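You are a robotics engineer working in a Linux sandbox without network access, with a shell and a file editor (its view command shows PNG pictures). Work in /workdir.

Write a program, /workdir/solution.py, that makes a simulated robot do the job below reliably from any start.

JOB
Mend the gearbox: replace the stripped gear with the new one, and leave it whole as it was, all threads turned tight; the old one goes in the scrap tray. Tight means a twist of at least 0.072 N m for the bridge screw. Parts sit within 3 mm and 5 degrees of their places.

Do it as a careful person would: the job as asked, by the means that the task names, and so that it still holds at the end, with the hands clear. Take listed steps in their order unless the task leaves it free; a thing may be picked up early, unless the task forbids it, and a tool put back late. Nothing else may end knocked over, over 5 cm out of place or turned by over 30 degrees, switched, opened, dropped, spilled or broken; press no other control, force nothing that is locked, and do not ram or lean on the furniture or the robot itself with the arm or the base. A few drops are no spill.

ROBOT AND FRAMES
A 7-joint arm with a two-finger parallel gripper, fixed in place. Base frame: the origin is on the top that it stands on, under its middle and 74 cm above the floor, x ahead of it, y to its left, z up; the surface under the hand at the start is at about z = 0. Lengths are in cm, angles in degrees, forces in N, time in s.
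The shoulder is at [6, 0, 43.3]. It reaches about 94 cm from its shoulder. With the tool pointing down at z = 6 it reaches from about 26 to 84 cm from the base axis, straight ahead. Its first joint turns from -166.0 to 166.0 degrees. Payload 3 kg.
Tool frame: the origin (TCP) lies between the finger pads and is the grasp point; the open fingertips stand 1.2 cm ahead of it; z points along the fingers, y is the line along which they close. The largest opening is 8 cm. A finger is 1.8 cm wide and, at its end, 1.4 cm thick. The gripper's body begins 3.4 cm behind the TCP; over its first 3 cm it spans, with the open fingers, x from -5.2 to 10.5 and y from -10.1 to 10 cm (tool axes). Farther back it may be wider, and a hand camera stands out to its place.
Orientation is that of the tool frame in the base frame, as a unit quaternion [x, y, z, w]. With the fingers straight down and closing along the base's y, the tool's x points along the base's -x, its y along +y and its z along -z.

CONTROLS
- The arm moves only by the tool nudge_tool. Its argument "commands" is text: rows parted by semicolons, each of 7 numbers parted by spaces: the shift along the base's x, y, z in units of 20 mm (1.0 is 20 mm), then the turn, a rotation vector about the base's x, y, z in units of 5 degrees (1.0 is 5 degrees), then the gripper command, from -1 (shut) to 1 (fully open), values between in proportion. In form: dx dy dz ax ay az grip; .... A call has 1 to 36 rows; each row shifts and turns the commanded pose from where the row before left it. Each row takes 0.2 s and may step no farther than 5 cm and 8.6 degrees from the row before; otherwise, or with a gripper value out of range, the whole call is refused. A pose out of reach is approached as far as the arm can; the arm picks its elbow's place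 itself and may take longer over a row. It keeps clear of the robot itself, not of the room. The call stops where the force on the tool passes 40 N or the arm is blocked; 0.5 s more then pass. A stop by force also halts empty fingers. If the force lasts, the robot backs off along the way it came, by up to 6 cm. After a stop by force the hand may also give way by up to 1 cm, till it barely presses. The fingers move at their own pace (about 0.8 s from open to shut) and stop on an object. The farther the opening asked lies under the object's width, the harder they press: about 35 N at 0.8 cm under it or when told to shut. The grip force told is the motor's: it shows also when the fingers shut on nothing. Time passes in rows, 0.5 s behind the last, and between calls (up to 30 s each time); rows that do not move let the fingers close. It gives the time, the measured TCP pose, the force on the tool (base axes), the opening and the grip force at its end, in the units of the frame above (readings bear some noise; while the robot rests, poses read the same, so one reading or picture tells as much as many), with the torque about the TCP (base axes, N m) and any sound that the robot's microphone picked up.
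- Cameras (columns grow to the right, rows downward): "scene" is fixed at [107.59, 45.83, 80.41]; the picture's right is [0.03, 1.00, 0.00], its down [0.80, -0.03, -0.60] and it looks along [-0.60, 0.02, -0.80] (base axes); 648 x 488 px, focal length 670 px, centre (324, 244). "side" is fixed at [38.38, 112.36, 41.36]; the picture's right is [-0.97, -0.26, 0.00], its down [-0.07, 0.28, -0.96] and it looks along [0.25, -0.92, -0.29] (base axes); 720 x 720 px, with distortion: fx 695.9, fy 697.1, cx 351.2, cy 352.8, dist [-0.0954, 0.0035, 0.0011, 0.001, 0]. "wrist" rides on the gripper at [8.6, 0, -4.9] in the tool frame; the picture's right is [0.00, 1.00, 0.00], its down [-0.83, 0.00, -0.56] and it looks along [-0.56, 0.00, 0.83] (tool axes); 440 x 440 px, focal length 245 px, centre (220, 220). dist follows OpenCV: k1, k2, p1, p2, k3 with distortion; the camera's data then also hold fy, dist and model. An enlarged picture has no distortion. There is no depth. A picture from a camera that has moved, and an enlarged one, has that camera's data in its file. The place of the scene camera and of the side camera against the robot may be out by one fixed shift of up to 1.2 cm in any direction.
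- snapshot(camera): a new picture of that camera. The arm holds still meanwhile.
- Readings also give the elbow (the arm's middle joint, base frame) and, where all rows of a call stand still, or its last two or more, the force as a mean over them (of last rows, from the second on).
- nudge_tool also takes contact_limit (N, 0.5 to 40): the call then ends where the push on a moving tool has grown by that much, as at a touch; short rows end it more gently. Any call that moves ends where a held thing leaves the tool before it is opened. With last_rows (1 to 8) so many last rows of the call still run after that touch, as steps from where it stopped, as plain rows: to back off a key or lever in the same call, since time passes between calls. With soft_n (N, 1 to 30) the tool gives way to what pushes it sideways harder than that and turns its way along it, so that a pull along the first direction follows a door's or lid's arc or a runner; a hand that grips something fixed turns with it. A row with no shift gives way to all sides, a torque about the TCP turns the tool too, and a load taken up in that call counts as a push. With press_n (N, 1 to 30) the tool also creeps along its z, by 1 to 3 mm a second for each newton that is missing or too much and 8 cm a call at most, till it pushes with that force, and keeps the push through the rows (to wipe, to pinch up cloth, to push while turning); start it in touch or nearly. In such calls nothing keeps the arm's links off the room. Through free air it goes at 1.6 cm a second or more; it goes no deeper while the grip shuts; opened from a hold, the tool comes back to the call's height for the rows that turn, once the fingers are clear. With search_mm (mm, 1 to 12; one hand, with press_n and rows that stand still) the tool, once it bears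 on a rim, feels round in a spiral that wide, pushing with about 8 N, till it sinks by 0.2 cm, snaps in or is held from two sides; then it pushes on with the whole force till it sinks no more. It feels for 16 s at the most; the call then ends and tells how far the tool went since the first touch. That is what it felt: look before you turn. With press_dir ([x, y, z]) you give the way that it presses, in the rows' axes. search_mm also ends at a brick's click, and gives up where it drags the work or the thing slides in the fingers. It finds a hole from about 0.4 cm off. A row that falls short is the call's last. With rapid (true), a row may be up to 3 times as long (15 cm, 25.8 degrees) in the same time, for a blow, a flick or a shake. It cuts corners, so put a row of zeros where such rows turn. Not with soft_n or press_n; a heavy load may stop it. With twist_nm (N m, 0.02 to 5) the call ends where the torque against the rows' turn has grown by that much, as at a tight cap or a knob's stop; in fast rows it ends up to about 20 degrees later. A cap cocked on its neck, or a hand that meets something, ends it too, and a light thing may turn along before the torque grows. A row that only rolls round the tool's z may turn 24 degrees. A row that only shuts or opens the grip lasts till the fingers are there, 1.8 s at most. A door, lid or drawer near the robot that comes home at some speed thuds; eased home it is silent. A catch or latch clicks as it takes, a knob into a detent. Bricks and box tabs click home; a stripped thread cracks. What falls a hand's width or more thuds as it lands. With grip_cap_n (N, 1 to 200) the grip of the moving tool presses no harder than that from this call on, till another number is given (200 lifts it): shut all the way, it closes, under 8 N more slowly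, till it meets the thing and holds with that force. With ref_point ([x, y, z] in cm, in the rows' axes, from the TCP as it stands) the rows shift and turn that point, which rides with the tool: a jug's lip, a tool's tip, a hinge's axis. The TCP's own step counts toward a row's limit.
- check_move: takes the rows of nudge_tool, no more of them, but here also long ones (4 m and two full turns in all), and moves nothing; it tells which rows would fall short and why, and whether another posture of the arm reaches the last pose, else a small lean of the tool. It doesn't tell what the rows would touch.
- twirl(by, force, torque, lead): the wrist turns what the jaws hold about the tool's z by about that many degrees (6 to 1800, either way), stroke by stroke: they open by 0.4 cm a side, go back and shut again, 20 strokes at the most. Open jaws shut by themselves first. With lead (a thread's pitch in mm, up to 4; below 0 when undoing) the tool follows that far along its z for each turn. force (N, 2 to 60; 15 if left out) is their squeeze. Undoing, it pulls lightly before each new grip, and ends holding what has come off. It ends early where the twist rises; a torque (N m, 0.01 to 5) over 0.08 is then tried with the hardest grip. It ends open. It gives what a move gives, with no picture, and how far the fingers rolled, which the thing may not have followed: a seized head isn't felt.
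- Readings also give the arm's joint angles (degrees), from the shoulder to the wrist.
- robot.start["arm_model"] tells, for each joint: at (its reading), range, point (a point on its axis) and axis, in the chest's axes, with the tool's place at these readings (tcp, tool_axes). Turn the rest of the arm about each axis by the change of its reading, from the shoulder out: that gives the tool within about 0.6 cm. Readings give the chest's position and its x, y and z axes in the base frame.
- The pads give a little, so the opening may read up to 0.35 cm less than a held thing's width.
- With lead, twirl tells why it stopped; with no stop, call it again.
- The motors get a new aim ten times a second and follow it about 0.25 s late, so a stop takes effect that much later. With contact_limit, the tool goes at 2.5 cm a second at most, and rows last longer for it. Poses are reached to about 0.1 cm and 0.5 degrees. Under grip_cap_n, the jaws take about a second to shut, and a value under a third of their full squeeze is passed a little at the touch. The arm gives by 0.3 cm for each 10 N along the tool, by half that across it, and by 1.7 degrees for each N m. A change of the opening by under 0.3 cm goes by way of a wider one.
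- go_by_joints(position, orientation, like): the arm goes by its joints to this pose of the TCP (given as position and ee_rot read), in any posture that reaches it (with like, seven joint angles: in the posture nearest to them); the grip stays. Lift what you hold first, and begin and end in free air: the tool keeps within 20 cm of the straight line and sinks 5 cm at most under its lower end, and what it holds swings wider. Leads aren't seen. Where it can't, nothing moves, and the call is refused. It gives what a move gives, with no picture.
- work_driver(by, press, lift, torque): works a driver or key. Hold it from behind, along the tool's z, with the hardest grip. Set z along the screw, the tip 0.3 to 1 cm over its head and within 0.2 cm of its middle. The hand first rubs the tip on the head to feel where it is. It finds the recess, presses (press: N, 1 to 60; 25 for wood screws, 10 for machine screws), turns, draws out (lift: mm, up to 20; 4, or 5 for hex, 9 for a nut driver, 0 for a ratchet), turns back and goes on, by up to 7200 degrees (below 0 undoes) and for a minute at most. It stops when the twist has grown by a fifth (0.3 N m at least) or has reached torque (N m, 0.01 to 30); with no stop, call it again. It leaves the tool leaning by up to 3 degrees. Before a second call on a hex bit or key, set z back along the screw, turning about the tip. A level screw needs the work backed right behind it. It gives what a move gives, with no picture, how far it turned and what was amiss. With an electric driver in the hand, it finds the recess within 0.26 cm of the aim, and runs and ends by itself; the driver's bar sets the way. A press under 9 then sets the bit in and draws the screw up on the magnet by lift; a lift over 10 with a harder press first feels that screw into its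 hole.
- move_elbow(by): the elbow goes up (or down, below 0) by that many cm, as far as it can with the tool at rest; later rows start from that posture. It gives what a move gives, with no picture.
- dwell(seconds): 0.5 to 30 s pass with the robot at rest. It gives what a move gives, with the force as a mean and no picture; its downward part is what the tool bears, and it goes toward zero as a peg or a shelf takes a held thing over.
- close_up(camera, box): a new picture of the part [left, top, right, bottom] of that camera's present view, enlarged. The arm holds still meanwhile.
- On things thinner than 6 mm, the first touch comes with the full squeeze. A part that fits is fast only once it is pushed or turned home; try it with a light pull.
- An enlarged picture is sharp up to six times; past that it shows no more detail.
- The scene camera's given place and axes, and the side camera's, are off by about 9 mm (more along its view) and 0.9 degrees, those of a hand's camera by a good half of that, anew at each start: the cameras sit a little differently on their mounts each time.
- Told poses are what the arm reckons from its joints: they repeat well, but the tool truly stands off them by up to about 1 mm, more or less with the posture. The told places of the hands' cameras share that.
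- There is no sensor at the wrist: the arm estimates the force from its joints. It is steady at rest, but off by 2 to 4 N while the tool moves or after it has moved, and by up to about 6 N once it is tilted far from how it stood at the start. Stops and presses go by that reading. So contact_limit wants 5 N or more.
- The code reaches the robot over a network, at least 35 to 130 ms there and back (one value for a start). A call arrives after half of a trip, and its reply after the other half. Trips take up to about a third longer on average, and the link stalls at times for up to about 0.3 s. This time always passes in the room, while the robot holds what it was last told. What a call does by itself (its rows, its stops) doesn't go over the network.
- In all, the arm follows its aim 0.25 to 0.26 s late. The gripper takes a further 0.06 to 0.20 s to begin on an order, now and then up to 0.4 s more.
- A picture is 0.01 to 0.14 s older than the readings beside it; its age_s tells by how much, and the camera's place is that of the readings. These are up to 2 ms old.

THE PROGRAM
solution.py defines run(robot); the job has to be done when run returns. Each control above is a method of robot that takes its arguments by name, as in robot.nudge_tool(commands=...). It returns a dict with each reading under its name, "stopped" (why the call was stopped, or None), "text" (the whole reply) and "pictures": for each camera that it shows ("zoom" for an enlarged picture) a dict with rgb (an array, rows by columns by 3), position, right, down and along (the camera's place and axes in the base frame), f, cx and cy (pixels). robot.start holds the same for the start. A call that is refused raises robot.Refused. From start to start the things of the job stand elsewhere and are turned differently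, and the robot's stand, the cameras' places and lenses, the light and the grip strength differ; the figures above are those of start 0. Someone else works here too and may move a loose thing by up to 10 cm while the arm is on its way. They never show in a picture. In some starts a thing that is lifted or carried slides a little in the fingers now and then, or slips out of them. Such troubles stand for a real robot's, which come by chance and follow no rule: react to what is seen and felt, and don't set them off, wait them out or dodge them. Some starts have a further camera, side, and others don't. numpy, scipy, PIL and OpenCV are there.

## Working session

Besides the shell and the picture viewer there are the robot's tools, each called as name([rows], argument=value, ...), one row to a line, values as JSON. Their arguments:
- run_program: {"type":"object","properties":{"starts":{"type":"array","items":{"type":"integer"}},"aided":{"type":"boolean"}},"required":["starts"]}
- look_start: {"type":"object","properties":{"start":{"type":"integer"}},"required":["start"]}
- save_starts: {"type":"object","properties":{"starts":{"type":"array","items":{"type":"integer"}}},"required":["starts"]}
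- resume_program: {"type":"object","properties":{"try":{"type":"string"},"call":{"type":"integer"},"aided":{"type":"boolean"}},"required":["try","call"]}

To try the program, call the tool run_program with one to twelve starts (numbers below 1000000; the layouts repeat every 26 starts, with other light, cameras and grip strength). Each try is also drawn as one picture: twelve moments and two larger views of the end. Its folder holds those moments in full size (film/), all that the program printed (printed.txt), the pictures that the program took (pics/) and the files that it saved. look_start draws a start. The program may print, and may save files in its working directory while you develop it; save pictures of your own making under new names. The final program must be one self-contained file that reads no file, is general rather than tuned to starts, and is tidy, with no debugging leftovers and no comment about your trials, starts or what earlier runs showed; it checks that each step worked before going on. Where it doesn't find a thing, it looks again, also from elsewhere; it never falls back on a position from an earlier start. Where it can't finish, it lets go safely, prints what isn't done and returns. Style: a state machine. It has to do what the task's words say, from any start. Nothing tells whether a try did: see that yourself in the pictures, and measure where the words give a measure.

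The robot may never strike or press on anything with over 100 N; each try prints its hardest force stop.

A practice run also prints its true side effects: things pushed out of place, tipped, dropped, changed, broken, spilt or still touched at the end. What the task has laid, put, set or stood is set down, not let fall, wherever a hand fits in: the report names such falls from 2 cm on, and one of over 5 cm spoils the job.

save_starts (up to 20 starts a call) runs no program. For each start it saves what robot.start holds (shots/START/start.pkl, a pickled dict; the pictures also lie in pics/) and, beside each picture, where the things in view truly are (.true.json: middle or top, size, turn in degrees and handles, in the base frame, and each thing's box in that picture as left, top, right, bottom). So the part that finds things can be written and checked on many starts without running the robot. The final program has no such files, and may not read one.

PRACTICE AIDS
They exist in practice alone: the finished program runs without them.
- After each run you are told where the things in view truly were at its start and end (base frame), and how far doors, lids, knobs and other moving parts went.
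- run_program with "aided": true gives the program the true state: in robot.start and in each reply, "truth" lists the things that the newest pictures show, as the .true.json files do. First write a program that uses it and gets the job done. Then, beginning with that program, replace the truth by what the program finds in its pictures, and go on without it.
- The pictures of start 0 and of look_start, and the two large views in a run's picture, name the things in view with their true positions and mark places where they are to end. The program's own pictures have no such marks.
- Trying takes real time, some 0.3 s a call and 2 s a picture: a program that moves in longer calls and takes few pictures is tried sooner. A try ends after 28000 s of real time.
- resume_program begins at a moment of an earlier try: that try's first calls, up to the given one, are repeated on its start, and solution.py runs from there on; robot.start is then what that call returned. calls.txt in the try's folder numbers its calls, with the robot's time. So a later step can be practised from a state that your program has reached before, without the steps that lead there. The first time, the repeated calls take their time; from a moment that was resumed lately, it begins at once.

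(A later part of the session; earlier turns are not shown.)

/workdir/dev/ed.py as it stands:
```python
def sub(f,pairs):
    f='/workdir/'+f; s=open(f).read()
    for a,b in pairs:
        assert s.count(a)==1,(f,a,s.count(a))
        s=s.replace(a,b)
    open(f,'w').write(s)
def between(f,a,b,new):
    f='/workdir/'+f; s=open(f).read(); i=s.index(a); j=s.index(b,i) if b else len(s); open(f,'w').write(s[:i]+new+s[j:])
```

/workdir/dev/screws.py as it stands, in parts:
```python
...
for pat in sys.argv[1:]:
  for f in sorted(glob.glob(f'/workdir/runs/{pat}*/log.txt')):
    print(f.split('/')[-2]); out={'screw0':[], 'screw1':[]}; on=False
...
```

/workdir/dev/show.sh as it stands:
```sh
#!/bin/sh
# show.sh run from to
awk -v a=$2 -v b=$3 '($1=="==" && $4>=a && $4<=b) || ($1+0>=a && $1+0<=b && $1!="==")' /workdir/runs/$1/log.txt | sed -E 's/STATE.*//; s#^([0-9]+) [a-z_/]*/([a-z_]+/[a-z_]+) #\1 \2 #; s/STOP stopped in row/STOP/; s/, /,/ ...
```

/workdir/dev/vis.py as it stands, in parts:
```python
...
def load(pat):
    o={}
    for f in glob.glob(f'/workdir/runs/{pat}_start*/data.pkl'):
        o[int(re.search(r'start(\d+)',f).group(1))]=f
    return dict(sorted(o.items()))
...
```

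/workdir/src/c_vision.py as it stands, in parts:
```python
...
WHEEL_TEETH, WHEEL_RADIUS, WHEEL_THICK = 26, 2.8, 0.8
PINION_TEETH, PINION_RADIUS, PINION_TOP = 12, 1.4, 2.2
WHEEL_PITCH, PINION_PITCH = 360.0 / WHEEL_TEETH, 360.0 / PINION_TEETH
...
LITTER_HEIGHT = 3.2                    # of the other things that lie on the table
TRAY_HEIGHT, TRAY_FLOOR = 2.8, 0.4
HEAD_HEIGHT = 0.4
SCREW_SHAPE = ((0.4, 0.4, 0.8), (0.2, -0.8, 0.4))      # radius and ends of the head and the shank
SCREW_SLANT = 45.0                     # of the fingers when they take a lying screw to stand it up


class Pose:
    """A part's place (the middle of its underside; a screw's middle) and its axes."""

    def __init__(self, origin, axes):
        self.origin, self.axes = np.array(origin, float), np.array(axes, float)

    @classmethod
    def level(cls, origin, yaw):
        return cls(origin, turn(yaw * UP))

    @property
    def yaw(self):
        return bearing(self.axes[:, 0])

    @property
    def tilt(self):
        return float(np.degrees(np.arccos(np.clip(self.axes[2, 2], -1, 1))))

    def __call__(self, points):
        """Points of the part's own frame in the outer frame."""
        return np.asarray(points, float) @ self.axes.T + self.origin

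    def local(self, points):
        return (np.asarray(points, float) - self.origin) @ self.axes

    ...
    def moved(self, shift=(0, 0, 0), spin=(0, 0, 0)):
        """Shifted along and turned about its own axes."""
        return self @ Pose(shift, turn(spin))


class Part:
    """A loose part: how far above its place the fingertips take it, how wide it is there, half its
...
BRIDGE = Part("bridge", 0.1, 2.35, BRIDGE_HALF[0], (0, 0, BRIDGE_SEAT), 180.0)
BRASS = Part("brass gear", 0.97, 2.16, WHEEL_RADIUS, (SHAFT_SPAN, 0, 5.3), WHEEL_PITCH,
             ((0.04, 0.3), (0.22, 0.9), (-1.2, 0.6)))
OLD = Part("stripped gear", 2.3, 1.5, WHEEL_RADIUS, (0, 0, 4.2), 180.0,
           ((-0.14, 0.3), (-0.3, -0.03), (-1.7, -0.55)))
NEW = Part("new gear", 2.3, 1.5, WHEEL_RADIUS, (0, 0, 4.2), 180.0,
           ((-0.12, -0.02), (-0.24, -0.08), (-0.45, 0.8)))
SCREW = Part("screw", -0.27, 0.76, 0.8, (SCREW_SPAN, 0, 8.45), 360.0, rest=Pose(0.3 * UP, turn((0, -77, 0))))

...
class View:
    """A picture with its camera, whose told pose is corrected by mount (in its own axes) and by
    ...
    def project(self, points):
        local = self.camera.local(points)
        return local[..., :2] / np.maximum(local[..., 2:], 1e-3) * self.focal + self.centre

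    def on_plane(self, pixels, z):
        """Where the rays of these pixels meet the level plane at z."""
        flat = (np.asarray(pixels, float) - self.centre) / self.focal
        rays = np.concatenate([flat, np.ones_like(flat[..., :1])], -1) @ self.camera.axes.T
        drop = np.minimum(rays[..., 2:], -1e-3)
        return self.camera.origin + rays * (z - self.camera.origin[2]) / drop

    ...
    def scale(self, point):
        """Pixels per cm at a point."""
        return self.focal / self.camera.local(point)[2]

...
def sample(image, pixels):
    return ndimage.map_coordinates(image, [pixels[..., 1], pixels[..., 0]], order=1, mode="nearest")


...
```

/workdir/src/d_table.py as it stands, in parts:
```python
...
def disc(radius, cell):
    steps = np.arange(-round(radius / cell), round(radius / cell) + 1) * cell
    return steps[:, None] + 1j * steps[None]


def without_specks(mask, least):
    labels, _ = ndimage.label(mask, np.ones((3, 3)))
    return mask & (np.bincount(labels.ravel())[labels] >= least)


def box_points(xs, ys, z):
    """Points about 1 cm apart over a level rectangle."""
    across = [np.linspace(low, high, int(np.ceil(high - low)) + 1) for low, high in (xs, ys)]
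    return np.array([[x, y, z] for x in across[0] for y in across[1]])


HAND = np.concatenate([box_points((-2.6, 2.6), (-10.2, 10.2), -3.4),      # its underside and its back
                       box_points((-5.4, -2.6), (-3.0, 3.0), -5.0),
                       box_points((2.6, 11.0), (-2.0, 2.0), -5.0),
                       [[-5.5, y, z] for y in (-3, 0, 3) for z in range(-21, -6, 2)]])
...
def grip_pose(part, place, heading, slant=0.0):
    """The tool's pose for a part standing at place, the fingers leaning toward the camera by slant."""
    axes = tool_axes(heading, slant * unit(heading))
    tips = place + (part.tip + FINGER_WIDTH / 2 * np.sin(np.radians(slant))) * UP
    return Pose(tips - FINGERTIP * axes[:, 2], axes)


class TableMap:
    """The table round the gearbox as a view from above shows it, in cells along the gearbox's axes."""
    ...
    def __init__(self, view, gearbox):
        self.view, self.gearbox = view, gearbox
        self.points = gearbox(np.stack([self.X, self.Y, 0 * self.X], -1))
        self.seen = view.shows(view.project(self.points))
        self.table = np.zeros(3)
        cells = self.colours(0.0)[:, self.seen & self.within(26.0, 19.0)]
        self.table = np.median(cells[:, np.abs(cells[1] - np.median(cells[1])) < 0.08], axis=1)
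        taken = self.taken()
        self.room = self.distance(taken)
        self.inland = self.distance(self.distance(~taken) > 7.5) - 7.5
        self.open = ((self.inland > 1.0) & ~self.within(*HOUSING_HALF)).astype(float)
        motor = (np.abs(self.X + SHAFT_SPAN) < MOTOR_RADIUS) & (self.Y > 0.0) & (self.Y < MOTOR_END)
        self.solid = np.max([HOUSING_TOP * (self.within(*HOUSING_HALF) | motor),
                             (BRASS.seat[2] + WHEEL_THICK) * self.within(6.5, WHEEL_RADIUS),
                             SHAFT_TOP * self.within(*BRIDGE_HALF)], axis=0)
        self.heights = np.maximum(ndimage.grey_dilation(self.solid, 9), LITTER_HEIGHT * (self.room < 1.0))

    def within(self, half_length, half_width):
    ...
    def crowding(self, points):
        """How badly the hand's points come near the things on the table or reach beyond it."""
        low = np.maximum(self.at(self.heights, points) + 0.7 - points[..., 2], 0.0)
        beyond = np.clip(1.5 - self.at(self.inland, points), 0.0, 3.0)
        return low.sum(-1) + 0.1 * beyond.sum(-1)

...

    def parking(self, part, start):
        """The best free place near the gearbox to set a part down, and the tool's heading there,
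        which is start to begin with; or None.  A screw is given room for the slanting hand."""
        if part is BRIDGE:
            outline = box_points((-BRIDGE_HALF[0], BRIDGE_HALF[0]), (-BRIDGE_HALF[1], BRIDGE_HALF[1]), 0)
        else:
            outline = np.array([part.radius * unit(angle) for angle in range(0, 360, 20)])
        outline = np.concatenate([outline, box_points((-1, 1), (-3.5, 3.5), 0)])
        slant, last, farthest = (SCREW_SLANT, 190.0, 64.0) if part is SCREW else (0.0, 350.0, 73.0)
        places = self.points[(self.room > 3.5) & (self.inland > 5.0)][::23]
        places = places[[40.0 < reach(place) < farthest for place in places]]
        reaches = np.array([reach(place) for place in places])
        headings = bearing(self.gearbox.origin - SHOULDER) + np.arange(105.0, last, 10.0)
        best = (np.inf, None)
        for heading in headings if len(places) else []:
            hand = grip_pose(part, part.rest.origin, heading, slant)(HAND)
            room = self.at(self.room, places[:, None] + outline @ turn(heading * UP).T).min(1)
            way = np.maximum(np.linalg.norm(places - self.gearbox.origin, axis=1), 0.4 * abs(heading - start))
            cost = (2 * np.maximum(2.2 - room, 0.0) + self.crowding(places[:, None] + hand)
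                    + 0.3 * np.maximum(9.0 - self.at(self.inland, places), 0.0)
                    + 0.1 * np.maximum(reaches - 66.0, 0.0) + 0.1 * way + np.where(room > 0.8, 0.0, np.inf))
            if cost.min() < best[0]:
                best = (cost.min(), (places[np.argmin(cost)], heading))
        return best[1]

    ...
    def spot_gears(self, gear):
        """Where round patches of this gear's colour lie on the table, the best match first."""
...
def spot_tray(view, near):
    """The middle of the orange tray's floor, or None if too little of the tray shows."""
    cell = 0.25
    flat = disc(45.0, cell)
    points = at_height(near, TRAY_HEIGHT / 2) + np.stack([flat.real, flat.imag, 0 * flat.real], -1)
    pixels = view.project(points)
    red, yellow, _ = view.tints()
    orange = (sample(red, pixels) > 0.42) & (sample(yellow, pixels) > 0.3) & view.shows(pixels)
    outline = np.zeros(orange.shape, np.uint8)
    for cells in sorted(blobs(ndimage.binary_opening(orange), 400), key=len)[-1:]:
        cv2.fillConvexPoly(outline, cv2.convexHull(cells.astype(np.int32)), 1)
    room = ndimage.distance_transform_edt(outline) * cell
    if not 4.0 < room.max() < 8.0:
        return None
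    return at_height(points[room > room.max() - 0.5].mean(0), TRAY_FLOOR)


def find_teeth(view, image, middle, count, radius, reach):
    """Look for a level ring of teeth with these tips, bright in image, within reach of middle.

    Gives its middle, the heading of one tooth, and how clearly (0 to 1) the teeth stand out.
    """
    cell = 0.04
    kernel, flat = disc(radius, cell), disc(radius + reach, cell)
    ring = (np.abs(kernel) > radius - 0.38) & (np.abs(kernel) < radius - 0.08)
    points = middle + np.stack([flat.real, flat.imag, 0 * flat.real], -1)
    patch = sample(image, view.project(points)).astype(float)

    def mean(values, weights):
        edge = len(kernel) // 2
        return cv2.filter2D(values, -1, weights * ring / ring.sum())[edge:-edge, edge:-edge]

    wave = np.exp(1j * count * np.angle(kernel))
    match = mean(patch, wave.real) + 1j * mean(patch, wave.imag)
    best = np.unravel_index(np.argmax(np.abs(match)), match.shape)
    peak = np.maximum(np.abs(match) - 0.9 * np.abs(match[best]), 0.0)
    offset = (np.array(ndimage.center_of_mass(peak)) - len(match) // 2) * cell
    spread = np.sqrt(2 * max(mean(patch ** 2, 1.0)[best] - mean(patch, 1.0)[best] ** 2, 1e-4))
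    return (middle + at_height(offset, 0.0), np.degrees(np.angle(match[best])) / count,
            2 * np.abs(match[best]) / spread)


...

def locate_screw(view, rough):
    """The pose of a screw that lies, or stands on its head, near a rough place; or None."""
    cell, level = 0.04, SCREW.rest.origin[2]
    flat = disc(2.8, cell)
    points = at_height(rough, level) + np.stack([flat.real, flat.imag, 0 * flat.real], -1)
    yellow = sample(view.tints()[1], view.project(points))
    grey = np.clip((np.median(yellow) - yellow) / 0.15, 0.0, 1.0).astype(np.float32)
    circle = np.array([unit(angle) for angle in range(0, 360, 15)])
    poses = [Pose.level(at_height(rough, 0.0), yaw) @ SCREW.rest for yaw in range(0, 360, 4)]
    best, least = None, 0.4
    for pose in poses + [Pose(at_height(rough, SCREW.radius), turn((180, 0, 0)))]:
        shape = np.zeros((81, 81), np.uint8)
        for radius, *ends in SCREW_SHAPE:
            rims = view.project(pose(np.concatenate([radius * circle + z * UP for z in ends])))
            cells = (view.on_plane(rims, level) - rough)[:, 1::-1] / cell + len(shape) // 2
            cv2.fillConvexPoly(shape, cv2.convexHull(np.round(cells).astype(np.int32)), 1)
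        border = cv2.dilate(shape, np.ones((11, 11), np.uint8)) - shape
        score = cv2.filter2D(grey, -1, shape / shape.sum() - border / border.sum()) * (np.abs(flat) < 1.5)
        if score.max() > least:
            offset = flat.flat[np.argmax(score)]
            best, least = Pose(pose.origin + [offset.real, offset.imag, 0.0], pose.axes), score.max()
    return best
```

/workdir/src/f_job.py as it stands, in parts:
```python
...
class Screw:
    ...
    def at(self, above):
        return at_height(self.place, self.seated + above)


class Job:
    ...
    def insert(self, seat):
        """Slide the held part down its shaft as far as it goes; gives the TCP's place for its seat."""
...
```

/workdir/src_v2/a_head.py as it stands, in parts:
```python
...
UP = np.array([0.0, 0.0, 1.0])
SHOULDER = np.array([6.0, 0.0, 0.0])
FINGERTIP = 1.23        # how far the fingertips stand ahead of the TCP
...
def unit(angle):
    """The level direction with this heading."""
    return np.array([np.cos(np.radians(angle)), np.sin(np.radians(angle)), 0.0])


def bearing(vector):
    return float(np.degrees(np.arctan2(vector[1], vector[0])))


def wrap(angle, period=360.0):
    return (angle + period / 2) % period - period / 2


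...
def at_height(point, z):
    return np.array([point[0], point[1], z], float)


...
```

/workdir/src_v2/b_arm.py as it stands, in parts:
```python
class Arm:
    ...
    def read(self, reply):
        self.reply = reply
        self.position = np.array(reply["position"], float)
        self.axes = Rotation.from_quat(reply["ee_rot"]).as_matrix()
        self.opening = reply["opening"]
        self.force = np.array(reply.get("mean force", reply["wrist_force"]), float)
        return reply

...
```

```bash
cd /workdir && grep "|leaflet" runs/046_start211/log.txt | cut -c1-230; grep -n "fit_new_gear" runs/046_start200/log.txt | head -3 | cut -c1-80; dev/show.sh 046_start200 136 150 | cut -c1-190
```

```text
135 scrap_old_gear/fetch/pick/travel t343 p[8.22, 14.72, 5.51] h-135 e65 j0,34 o3.1 F[0, -1, 1] |leaflet [-1.0, 28.4, 13.3] y136 t0
136 scrap_old_gear/fetch/pick/lower t345 p[8.25, 14.78, 3.54] h-135 e63 j1,38 o3.1 F[1, 2, 1] |leaflet [-1.0, 29.3, 13.3] y137 t0
135:== fit_new_gear call 128 t 354.5 STATE {'g': ([57.262597914794696, 47.376932
137:130 fit_new_gear/fetch/lay_flat/find/spot/look close_up
138:131 fit_new_gear/fetch/lay_flat/find/spot/look close_up
136 pick/travel t361 p[-8.28,-7.34,5.65] h7 e45 j-1,73 o3.12 F[0,-2,1] |new [-13.9,-8.2,1.6] y55 t0
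137 pick/lower t364 p[-8.28,-7.34,3.59] h7 e43 j-1,77 o3.12 F[1,-2,0] |new [-17.2,-8.5,1.6] y57 t0
138 pick/grasp t366 p[-8.28,-7.34,3.6] h7 e43 j-1,77 o0.0 F[1,-2,0]
139 pick/grasp t368 p[-8.28,-7.34,3.59] h7 e43 j-1,77 o3.1 F[1,-2,0]
140 free_hand t370 p[-8.24,-7.35,12.84] h7 e50 j-1,63 o3.9 F[-2,-2,-1]
== fit_new_gear call 140 t 370.4 
141 survey/overlook t372 p[-8.29,-7.28,33.91] h7 e60 j-2,44 o7.98 F[1,-2,0]
142 overlook/swing t375 p[0.44,10.41,36.05] h43 e74 j-8,5 o7.98 F[1,-1,0]
143 overlook/look close_up
144 spot/look close_up
145 spot/look close_up
146 spot/look close_up
147 spot/look close_up
148 travel/swing t378 p[-16.07,-3.42,25.96] h31 e62 j-8,40 o7.98 F[0,-1,0]
149 inspect/travel t379 p[-16.16,-3.44,14.0] h30 e56 j-7,54 o7.98 F[0,-2,0]
150 inspect/look close_up
```

```bash
cd /workdir && cat > dev/lib.py <<'E'
import pickle,sys,glob,numpy as np,cv2
exec(''.join(open(f).read() for f in sorted(glob.glob('/workdir/src/[a-z]_*.py'))))
def V(r): return View(r['pic'],r['mount'],r['shift'])
def pics(run): return pickle.load(open(f'/workdir/runs/{run}/pics.pkl','rb'))
def sheet(tiles,path='/tmp/a.png',n=4):
    tiles=list(tiles)
    while len(tiles)%n: tiles.append(tiles[0]*0)
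    cv2.imwrite(path,np.vstack([np.hstack(tiles[i:i+n]) for i in range(0,len(tiles),n)])[...,::-1])
E
cat > /tmp/t.py <<'E'
exec(open('/workdir/dev/lib.py').read())
P=pics('046_start211'); k=max(k for k in P if k<135 and P[k]['who'].endswith('overlook/look')); r=P[k]; G=Pose(*r['gearbox']); m=TableMap(V(r),G)
print([t for t in r['truth'] if t['name']=='leaflet'])
a=np.asarray(r['pic']['rgb']); 
def lay(x,lo,hi): return cv2.resize(cv2.applyColorMap(np.uint8(np.clip((x.T[:, ::-1]-lo)/(hi-lo),0,1)*255),cv2.COLORMAP_JET),(440,440))
place=G([8.22,14.72,0])
for h in range(90,376,20):
    hd=bearing(place-SHOULDER)+h; pts=grip_pose(OLD,place,hd)(HAND); print(h,round(wrap(hd-G.yaw)),m.crowding(pts).round(2),m.at(m.inland,pts).min().round(1))
sheet([a,lay(m.inland,-8,8),lay(m.heights,0,9),cv2.resize(cv2.imread('/workdir/runs/046_start211/film/'+sorted(__import__('os').listdir('/workdir/runs/046_start211/film'))[5])[...,::-1],(440,440))])
E
python3 /tmp/t.py; dev/show.sh 046_start211 120 137 | cut -c1-150
```

```text
[{'name': 'leaflet', 'centre': [24.6, 20.1, 13.3], 'size': [42.0, 19.3, 26.5], 'yaw': 134.0, 'tilt': 0, 'foot_top_z': [0.0, 26.5]}]
90 14 19.16 -7.5
110 34 24.0 -6.6
130 54 23.44 -6.8
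150 74 18.37 -7.5
170 94 15.85 -7.5
190 114 20.6 -7.5
210 134 24.51 -6.0
230 154 22.35 -7.3
250 174 18.38 -7.3
270 -166 19.82 -7.5
290 -146 21.36 -6.6
310 -126 21.25 -4.8
330 -106 17.93 -3.1
350 -86 15.78 -2.7
370 -66 19.41 -3.2
120 bring/travel t326 p[-5.91,1.25,13.07] h-39 e66 j-3,30 o0.0 F[1,-1,-1] STOP injected: left the tool |stripped [8.5,14.9,1.6] y70 t0 in[-15.68,12.11
121 free_hand/release t328 p[-5.91,1.25,13.07] h-39 e66 j-3,30 o2.71 F[1,-1,-1]
122 free_hand t330 p[-5.92,1.26,13.06] h-39 e66 j-3,30 o3.5 F[1,-1,-1]
== scrap_old_gear call 122 t 329.8 
123 survey/overlook t332 p[-5.9,1.32,33.96] h-39 e74 j-7,4 o7.96 F[0,0,-1]
124 overlook/swing t334 p[-0.37,10.44,36.05] h47 e76 j5,-19 o7.96 F[1,-1,0]
125 overlook/look close_up
126 overlook/look close_up
127 overlook/look close_up
128 spot/look close_up
129 spot/look close_up
130 spot/look close_up
131 spot/look close_up
132 travel/swing t339 p[9.38,9.69,25.99] h-121 e74 j-4,3 o7.96 F[1,0,0]
133 inspect/travel t341 p[9.31,9.69,13.97] h-121 e70 j0,22 o7.96 F[0,1,0]
134 inspect/look close_up
135 pick/travel t343 p[8.22,14.72,5.51] h-135 e65 j0,34 o3.1 F[0,-1,1] |leaflet [-1.0,28.4,13.3] y136 t0
136 pick/lower t345 p[8.25,14.78,3.54] h-135 e63 j1,38 o3.1 F[1,2,1] |leaflet [-1.0,29.3,13.3] y137 t0
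137 pick/grasp t348 p[8.26,14.77,3.51] h-135 e63 j1,38 o1.43 F[1,2,1] |stripped [8.4,14.8,1.6] y70 t0
```

View /tmp/a.png

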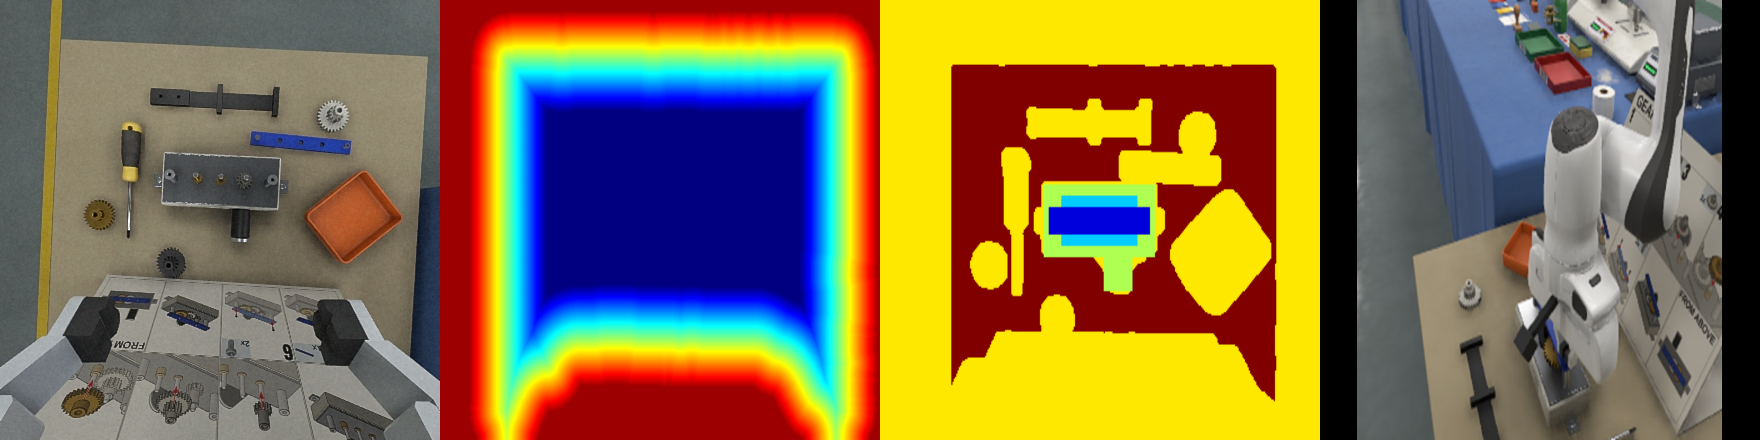

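```bash
cd /workdir && cat > /tmp/t.py <<'E'
exec(open('/workdir/dev/lib.py').read())
import time
def find_teeth2(view, image, plane, count, radius, reach, cell=0.05):
    kernel, flat = disc(radius, cell), disc(radius + reach, cell)
    ring = (np.abs(kernel) > radius - 0.38) & (np.abs(kernel) < radius - 0.08)
    patch = sample(image, view.project(plane(np.stack([flat.real, flat.imag, 0 * flat.real], -1)))).astype(float)
    def mean(values, weights):
        edge = len(kernel) // 2
        return cv2.filter2D(values, -1, weights * ring / ring.sum())[edge:-edge, edge:-edge]
    wave = np.exp(1j * count * np.angle(kernel))
    match = mean(patch, wave.real) + 1j * mean(patch, wave.imag)
    best = np.unravel_index(np.argmax(np.abs(match)), match.shape)
    peak = np.maximum(np.abs(match) - 0.9 * np.abs(match[best]), 0.0)
    offset = (np.array(ndimage.center_of_mass(peak)) - len(match) // 2) * cell
    spread = np.sqrt(2 * max(mean(patch ** 2, 1.0)[best] - mean(patch, 1.0)[best] ** 2, 1e-4))
    return plane(at_height(offset, 0.0)), np.degrees(np.angle(match[best])) / count, 2 * np.abs(match[best]) / spread
tiles=[]
for s,name,gear in ((200,'new gear',NEW),(202,'new gear',NEW),(203,'stripped gear',OLD),(204,'new gear',NEW),(205,'stripped gear',OLD),(206,'stripped gear',OLD),(207,'new gear',NEW),(209,'stripped gear',OLD),(210,'stripped gear',OLD),(200,'brass gear',BRASS),(207,'brass gear',BRASS),(211,'stripped gear',OLD)):
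    d=f'046_start{s}'; ns=[int(l.split()[0]) for l in open(f'/workdir/runs/{d}/log.txt') if 'injected' in l]; n=ns[0] if gear is BRASS or s==211 else ns[-1]
    P=pics(d); ks=[k for k in P if k>n]; k0=ks[0]; r=P[k0]; G=Pose(*r['gearbox']); m=TableMap(V(r),G)
    t=[t for t in r['truth'] if t['name']==name][0]; c=np.array(t['centre'])
    cands=m.spot_gears(gear); dist=[round(np.linalg.norm((x-c)[:2]),1) for x in cands]
    o=f'{s} {name} t{t["tilt"]} cand dists {dist}'
    if cands and min(dist)<3:
        rough=cands[np.argmin(dist)]
        zs=[k for k in ks[:12] if P[k]['who'].endswith('spot/look')]; k=min(zs,key=lambda k: np.linalg.norm(V(P[k]).project(rough)-220)); v=V(P[k])
        tints=v.tints(); face = v.project([rough+0.8*UP + radius * unit(angle) for radius in (1.2,1.7) for angle in range(0, 360, 10)])
        unlike = np.linalg.norm([(tint - np.median(sample(tint, face))) / spread for tint, spread in zip(tints, (0.3, 0.3, 1.0))], axis=0)
        res=[]; t0=time.time()
        for tilt in (0,12,24,36,48):
            for az in np.arange(0,360,10/max(0.02,np.sin(np.radians(tilt)))*0.75):
                z=2.8*np.sin(np.radians(tilt))+0.8*np.cos(np.radians(tilt))
                pl=Pose.level(v.on_plane(v.project(rough+0.8*UP),z),az).moved(spin=(0,tilt,0))
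                mid,_,cl=find_teeth2(v,-np.tanh(unlike),pl,26,2.8,1.5); res.append((round(cl,2),tilt,round(az),pl,mid))
        res.sort(key=lambda x:-x[0]); o+=f' flat {[x[0] for x in res if x[1]==0]} best {[x[:3] for x in res[:5]]} {time.time()-t0:.1f}s'
        im=np.asarray(P[k]['pic']['rgb']).copy(); pl,mid=res[0][3:]
        for a in range(0,360,8): cv2.circle(im,tuple(int(x) for x in v.project(mid+pl.axes@(2.8*unit(a)))),1,(255,0,0),-1)
        cv2.line(im,*[tuple(int(x) for x in v.project(q)) for q in (mid,mid+3*pl.axes[:,2])],(0,255,0),1); cv2.putText(im,str(s),(4,16),0,0.5,(255,0,0),1); tiles.append(cv2.resize(im,(440,440)))
    print(o)
sheet(tiles)
E
python3 /tmp/t.py | sed 's/np.float64//g'
```

```text
200 new gear t132 cand dists [(0.7), (50.9), (37.2), (10.4)] flat [(0.25)] best [((0.8), 48, 242), ((0.62), 36, 115), ((0.62), 48, 252), ((0.54), 36, 128), ((0.5), 24, 111)] 0.9s
202 new gear t154 cand dists [(1.5)] flat [(0.2)] best [((0.63), 24, 18), ((0.5), 24, 37), ((0.34), 36, 38), ((0.33), 24, 0), ((0.3), 24, 55)] 0.8s
203 stripped gear t132 cand dists [(0.5), (15.1), (23.9), (10.7)] flat [(0.12)] best [((0.33), 36, 89), ((0.3), 36, 102), ((0.28), 48, 81), ((0.28), 48, 101), ((0.24), 48, 91)] 0.9s
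204 new gear t11 cand dists [(0.6), (20.0)] flat [(0.54)] best [((0.8), 12, 144), ((0.66), 12, 108), ((0.66), 12, 180), ((0.62), 48, 242), ((0.56), 12, 216)] 0.9s
205 stripped gear t132 cand dists [(0.4), (7.5), (30.6), (29.8)] flat [(0.17)] best [((0.63), 48, 91), ((0.51), 48, 101), ((0.45), 36, 293), ((0.43), 36, 306), ((0.41), 48, 81)] 0.9s
206 stripped gear t132 cand dists [(0.9), (32.1), (25.3), (25.3)] flat [(0.13)] best [((0.56), 48, 293), ((0.33), 48, 303), ((0.31), 48, 283), ((0.29), 48, 101), ((0.27), 36, 306)] 0.9s
207 new gear t132 cand dists [(0.9), (13.7)] flat [(0.1)] best [((0.53), 48, 272), ((0.41), 48, 283), ((0.33), 48, 262), ((0.31), 36, 268), ((0.25), 36, 281)] 0.9s
209 stripped gear t131 cand dists [(0.5), (31.2), (12.5), (32.4)] flat [(0.22)] best [((0.6), 48, 20), ((0.59), 48, 30), ((0.55), 36, 26), ((0.54), 36, 306), ((0.52), 24, 295)] 0.8s
210 stripped gear t11 cand dists [(0.4), (10.0), (36.7), (31.2)] flat [(0.51)] best [((0.65), 12, 36), ((0.58), 12, 0), ((0.54), 36, 153), ((0.52), 12, 72), ((0.52), 36, 140)] 0.9s
200 brass gear t13 cand dists [(0.3)] flat [(0.84)] best [((0.91), 12, 289), ((0.91), 12, 325), ((0.89), 12, 0), ((0.88), 12, 253), ((0.88), 24, 332)] 0.9s
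207 brass gear t180 cand dists [(0.5), (19.3)] flat [(0.77)] best [((0.77), 0, 0), ((0.75), 12, 0), ((0.75), 12, 325), ((0.75), 24, 0), ((0.75), 24, 350)] 0.9s
211 stripped gear t0 cand dists [(0.3), (14.4), (29.7), (21.6)] flat [(0.73)] best [((0.73), 0, 0), ((0.66), 36, 0), ((0.66), 36, 357), ((0.65), 12, 72), ((0.63), 12, 36)] 0.9s
```

View /tmp/a.png

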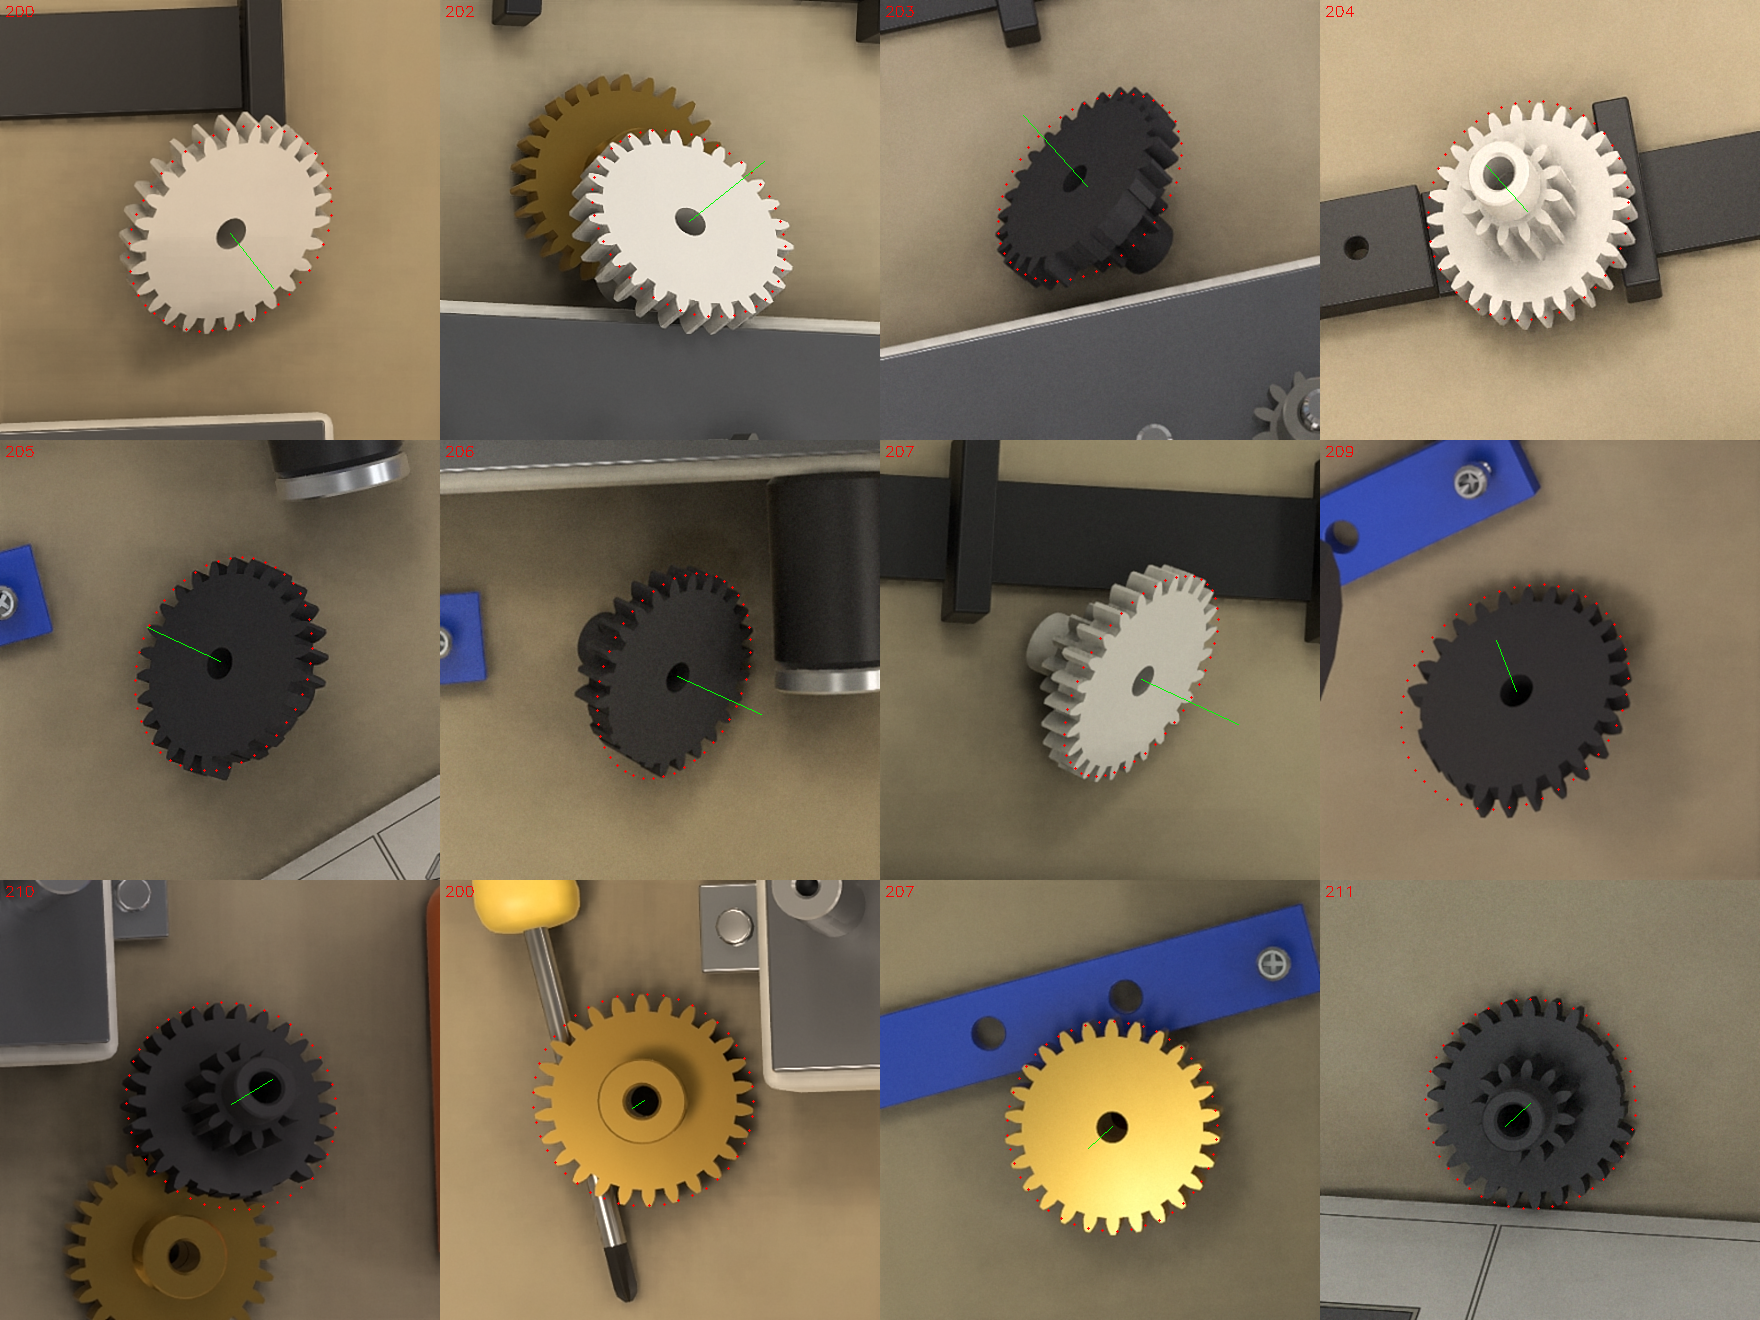

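```bash
cd /workdir && cat > /tmp/e.py <<'E'
import sys; sys.path.insert(0,'/workdir/dev')
from ed import *
sub('src/c_vision.py',[
("SCREW_SLANT = 45.0                     # of the fingers when they take a lying screw to stand it up\n",
 "GEAR_SHAPE = ((2.8, 0.0), (2.8, 0.8), (0.75, 3.1))     # radius and height of its corners\n"
 "SLANT, COUNTER_SLANT = 45.0, -27.0     # of the fingers, before and after they stand a lying part up\n"),
('''    def __call__(self, points):
        """Points of the part's own''','''    @property
    def facing(self):
        """The heading that a lying part turns its underside to."""
        return bearing(-self.axes[:, 2])

    def __call__(self, points):
        """Points of the part's own'''),
('''SCREW = Part("screw"''','''FALLEN = Part("fallen gear", -FINGERTIP, 5.45, WHEEL_RADIUS, (0, 0, 0), 360.0)      # taken by its rim
SCREW = Part("screw"'''),
])
sub('src/d_table.py',[
("        self.heights = np.maximum(ndimage.grey_dilation(self.solid, 9), LITTER_HEIGHT * (self.room < 1.0))\n",
 "        self.heights = np.max([ndimage.grey_dilation(self.solid, 9), LITTER_HEIGHT * (self.room < 1.0),\n"
 "                               -LEAFLET_SLOPE * self.inland * (self.Y > np.abs(self.X) / 2)], axis=0)\n"),
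('''    def parking(self, part, start):
        """The best free place near the gearbox to set a part down, and the tool's heading there,
        which is start to begin with; or None.  A screw is given room for the slanting hand."""''',
'''    def parking(self, part, start, slant=0.0):
        """The best free place near the gearbox to set a part down, with room for fingers at this
        slant, and the tool's heading there, which is start to begin with; or None."""'''),
("        outline = np.concatenate([outline, box_points((-1, 1), (-3.5, 3.5), 0)])\n        slant, last, farthest = (SCREW_SLANT, 190.0, 64.0) if part is SCREW else (0.0, 350.0, 73.0)\n",
 "        span = max(3.5, part.width / 2 + 2.0)\n        outline = np.concatenate([outline, box_points((-1, 1), (-span, span), 0)])\n        last, farthest = 190.0 if slant > 0 else 350.0, 64.0 if slant else 73.0\n"),
("            hand = grip_pose(part, part.rest.origin, heading, slant)(HAND)\n",
 "            hand = grip_pose(part, (2.3 * UP if part is FALLEN else part.rest.origin), heading, slant)(HAND)\n"),
])
sub('src/c_vision.py',[("TRAY_HEIGHT, TRAY_FLOOR","LEAFLET_SLOPE = 2.7                    # it stands on the robot's side and leans back\nTRAY_HEIGHT, TRAY_FLOOR")])
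between('src/d_table.py','def find_teeth(','def locate_screw(','''def find_teeth(view, image, plane, count, radius, reach):
    """Look for a ring of teeth with these tips, bright in image, within reach of a plane's origin.

    Gives how clearly (0 to 1) the teeth stand out, and the ring's pose with its x through a tooth.
    """
    cell = 0.04
    kernel, flat = disc(radius, cell), disc(radius + reach, cell)
    ring = (np.abs(kernel) > radius - 0.38) & (np.abs(kernel) < radius - 0.08)
    patch = sample(image, view.project(plane(level_points(flat)))).astype(float)

    def mean(values, weights):
        edge = len(kernel) // 2
        return cv2.filter2D(values, -1, weights * ring / ring.sum())[edge:-edge, edge:-edge]

    wave = np.exp(1j * count * np.angle(kernel))
    match = mean(patch, wave.real) + 1j * mean(patch, wave.imag)
    best = np.unravel_index(np.argmax(np.abs(match)), match.shape)
    peak = np.maximum(np.abs(match) - 0.9 * np.abs(match[best]), 0.0)
    offset = (np.array(ndimage.center_of_mass(peak)) - len(match) // 2) * cell
    spread = np.sqrt(2 * max(mean(patch ** 2, 1.0)[best] - mean(patch, 1.0)[best] ** 2, 1e-2))
    return (2 * np.abs(match[best]) / spread,
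            plane.moved(at_height(offset, 0.0), np.degrees(np.angle(match[best])) / count * UP))


class Wheel:
    """The upper face of a wheel near a rough place, as a view shows it: its pose and the clearness
    of its teeth for each way in which it may lean.  The first way is to lie flat."""

    LEANS = [Pose.level((0, 0, WHEEL_THICK + 0.04 * tilt), heading).moved(spin=(0, tilt, 0))
             for tilt in range(0, 49, 12) for heading in np.arange(0.0, 360.0, 360.0 / max(1, 0.75 * tilt))]

    def __init__(self, view, rough):
        self.view, self.rough, tints = view, rough, view.tints()
        face = view.project([rough + WHEEL_THICK * UP + radius * unit(angle)
                             for radius in (1.7, 2.0) for angle in range(0, 360, 10)])
        unlike = np.linalg.norm([(tint - np.median(sample(tint, face))) / spread
                                 for tint, spread in zip(tints, (0.3, 0.3, 1.0))], axis=0)
        self.clear, self.faces = zip(*[find_teeth(view, -np.tanh(unlike), Pose.level(rough, 0.0) @ lean,
                                                  WHEEL_TEETH, WHEEL_RADIUS, 2.0) for lean in self.LEANS])

    def middle(self, way, z):
        """Where the face's middle is if it lies at height z."""
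        return self.view.on_plane(self.view.project(self.faces[way].origin), z)


def locate_gear(far, near, gear):
    """A gear's pose from two sightings of its wheel, or None.  If it lies flat, its x runs through
    a gap of the wheel and, for the new gear, through a tooth of the pinion too."""
    def gap(way, z):
        return np.linalg.norm(far.middle(way, z) - near.middle(way, z))

    clear = np.add(far.clear, near.clear)
    if clear[0] > 0.8 * clear.max() and near.clear[0] > 0.4 and gap(0, WHEEL_THICK) < 0.5:
        face = near.faces[0]
        gaps = face.yaw + WHEEL_PITCH * (np.arange(WHEEL_TEETH // 2) + 0.5)
        if gear is NEW:
            _, face = find_teeth(near.view, near.view.tints()[2], face.moved((PINION_TOP - WHEEL_THICK) * UP),
                                 PINION_TEETH, PINION_RADIUS, 0.08)
        return Pose.level(at_height(near.faces[0].origin, 0.0),
                          gaps[np.argmin(np.abs(wrap(gaps - face.yaw, PINION_PITCH)))])
    way = np.argmax(clear)
    z = min(np.arange(WHEEL_THICK, 5.0, 0.1), key=lambda z: gap(way, z))
    if clear[way] < 0.6 or gap(way, z) > 0.7:
        return None
    face = Pose(near.middle(way, z), near.faces[way].axes)
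    return face.moved(spin=(180, 0, 0)) if face.tilt > 20.0 else face.moved(-WHEEL_THICK * UP)


''')
sub('src/d_table.py',[
('''def without_specks(''','''def level_points(flat):
    return np.stack([flat.real, flat.imag, 0 * flat.real], -1)


def without_specks('''),
("""    flat = disc(45.0, cell)
    points = at_height(near, TRAY_HEIGHT / 2) + np.stack([flat.real, flat.imag, 0 * flat.real], -1)
""","""    points = at_height(near, TRAY_HEIGHT / 2) + level_points(disc(45.0, cell))
"""),
("at_height(rough, level) + np.stack([flat.real, flat.imag, 0 * flat.real], -1)","at_height(rough, level) + level_points(flat)"),
])
E
python3 /tmp/e.py; cat > dev/t21.py <<'E'
exec(open('/workdir/dev/lib.py').read())
from multiprocessing import Pool
cv2.setNumThreads(1)
names={'new gear':NEW,'stripped gear':OLD,'brass gear':BRASS}
def one(d):
    P=pics(d); ks=sorted(P); out=[]
    for i,k in enumerate(ks):
        r=P[k]
        if not r['who'].endswith('inspect/look'): continue
        v=V(r); tr=[t for t in r['truth'] if t['name'] in names and np.linalg.norm(v.project(np.array(t['centre']))-220)<110 and v.scale(np.array(t['centre']))>25]
        if not tr: continue
        t=tr[0]; c=np.array(t['centre']); gear=names[t['name']]
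        j=max(j for j in range(i) if P[ks[j]]['who'].endswith('overlook/look')); m=TableMap(V(P[ks[j]]),Pose(*r['gearbox'])); cands=m.spot_gears(gear)
        zs=[P[q] for q in ks[j+1:i] if not P[q]['who'].endswith('inspect/look')][-len(cands):]
        if not cands or len(zs)!=len(cands): continue
        n=int(np.argmin([np.linalg.norm(x-c) for x in cands])); rough=cands[n]
        far,near=Wheel(V(zs[n]),rough),Wheel(v,rough); p=locate_gear(far,near,gear); cl=np.add(far.clear,near.clear)
        false=[round(max(Wheel(V(z),x).clear),2) for q,(z,x) in enumerate(zip(zs,cands)) if q!=n]
        out.append(f"{d[4:]} {k} {t['name'][:5]} t{t['tilt']} n{n} far {far.clear[0]:.2f} near {near.clear[0]:.2f} ratio {cl[0]/cl.max():.2f} gap {np.linalg.norm(far.middle(0,0.8)-near.middle(0,0.8)):.2f} "+(f"err {(p.origin-c).round(2)[:2]} z{p.origin[2]:.1f} t{p.tilt:.0f}" if p else 'NONE')+f' false {false}'.replace('np.float64',''))
    return out
runs=[d.split('/')[-1] for pat in sys.argv[1:] for d in sorted(glob.glob(f'/workdir/runs/{pat}*'))]
with Pool() as p: R=[l for o in p.map(one,runs) for l in o]
open('/tmp/t21.txt','w').write('\n'.join(R))
import re
print(len(R)); print('\n'.join(l for l in R if ' t0 n' not in l or not l.split(' false')[0].endswith('z0.0 t0') or float(l.split('ratio ')[1][:4])<0.93 or float(l.split('gap ')[1][:4])>0.25))
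print('false',sorted(x for l in R for x in eval(l.split('false ')[1]))[-25:])
E
nproc; time python3 dev/t21.py 039 042 046
```

```text
2
60
start200 112 brass t13 n0 far 0.83 near 0.81 ratio 0.90 gap 0.18 err [-0.03  0.18] z0.0 t0 false []
start204 208 new g t11 n0 far 0.56 near 0.81 ratio 0.82 gap 0.35 err [ 0.06 -0.14] z0.0 t0 false [(0.12)]
start204 223 new g t11 n0 far 0.55 near 0.80 ratio 0.80 gap 0.35 err [ 0.07 -0.15] z0.0 t0 false [(0.12)]
start204 237 new g t11 n0 far 0.51 near 0.81 ratio 0.78 gap 0.38 err [ 0.25 -0.25] z0.7 t12 false [(0.12)]
start204 250 new g t11 n0 far 0.51 near 0.81 ratio 0.80 gap 0.39 err [ 0.1  -0.16] z0.0 t0 false [(0.12)]
start204 265 new g t11 n0 far 0.53 near 0.80 ratio 0.80 gap 0.37 err [ 0.11 -0.13] z0.0 t0 false [(0.12)]
start205 150 strip t132 n2 far 0.62 near 0.16 ratio 0.72 gap 0.21 err [-0.14  0.85] z2.8 t132 false [(0.1), (0.05), (0.08)]
start205 182 strip t132 n2 far 0.62 near 0.16 ratio 0.73 gap 0.15 err [-0.14  0.84] z2.8 t132 false [(0.11), (0.05), (0.09)]
start205 213 strip t132 n2 far 0.62 near 0.15 ratio 0.71 gap 0.24 err [-0.11  0.87] z2.8 t132 false [(0.1), (0.05), (0.11)]
start205 244 strip t132 n2 far 0.62 near 0.16 ratio 0.73 gap 0.15 err [-0.1   0.86] z2.8 t132 false [(0.09), (0.05), (0.08)]
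start205 275 strip t132 n2 far 0.63 near 0.16 ratio 0.73 gap 0.19 err [-0.07  0.84] z2.8 t132 false [(0.1), (0.05), (0.09)]
start207 148 brass t180 n0 far 0.77 near 0.76 ratio 1.00 gap 0.49 err [0.23 0.12] z0.0 t0 false [(0.12)]
start207 192 new g t132 n0 far 0.56 near 0.18 ratio 0.50 gap 0.14 err [ 0.15 -1.17] z2.8 t132 false [(0.04), (0.1), (0.1)]
start207 217 new g t132 n0 far 0.54 near 0.18 ratio 0.50 gap 0.14 err [ 0.14 -1.17] z2.7 t132 false [(0.04), (0.11), (0.1)]
start207 244 new g t132 n0 far 0.55 near 0.18 ratio 0.51 gap 0.10 err [ 0.18 -1.19] z2.8 t132 false [(0.04), (0.11), (0.1)]
start207 271 new g t132 n0 far 0.54 near 0.18 ratio 0.48 gap 0.14 err [ 0.13 -1.16] z2.6 t132 false [(0.04), (0.1), (0.09)]
start207 299 new g t132 n0 far 0.54 near 0.18 ratio 0.50 gap 0.14 err [ 0.14 -1.17] z2.7 t132 false [(0.04), (0.11), (0.1)]
start210 136 strip t11 n0 far 0.55 near 0.60 ratio 0.82 gap 0.19 err [-0.21 -0.18] z0.0 t0 false [(0.09), (0.06), (0.1)]
start210 153 strip t11 n0 far 0.56 near 0.60 ratio 0.83 gap 0.18 err [-0.22 -0.2 ] z0.0 t0 false [(0.09), (0.05), (0.11)]
start210 170 strip t11 n0 far 0.55 near 0.60 ratio 0.83 gap 0.16 err [-0.21 -0.19] z0.0 t0 false [(0.09), (0.05), (0.11)]
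start210 187 strip t11 n0 far 0.55 near 0.58 ratio 0.82 gap 0.18 err [-0.26 -0.22] z0.0 t0 false [(0.08), (0.05), (0.11)]
start210 204 strip t11 n0 far 0.55 near 0.58 ratio 0.84 gap 0.19 err [-0.25 -0.05] z0.0 t0 false [(0.1), (0.05), (0.1)]
false [0.1, 0.1, 0.1, 0.1, 0.11, 0.11, 0.11, 0.11, 0.11, 0.11, 0.11, 0.11, 0.11, 0.11, 0.12, 0.12, 0.12, 0.12, 0.12, 0.12, 0.12, 0.12, 0.12, 0.16, 0.16]
real	2m41.153s
user	4m54.431s
sys	0m1.420s
```

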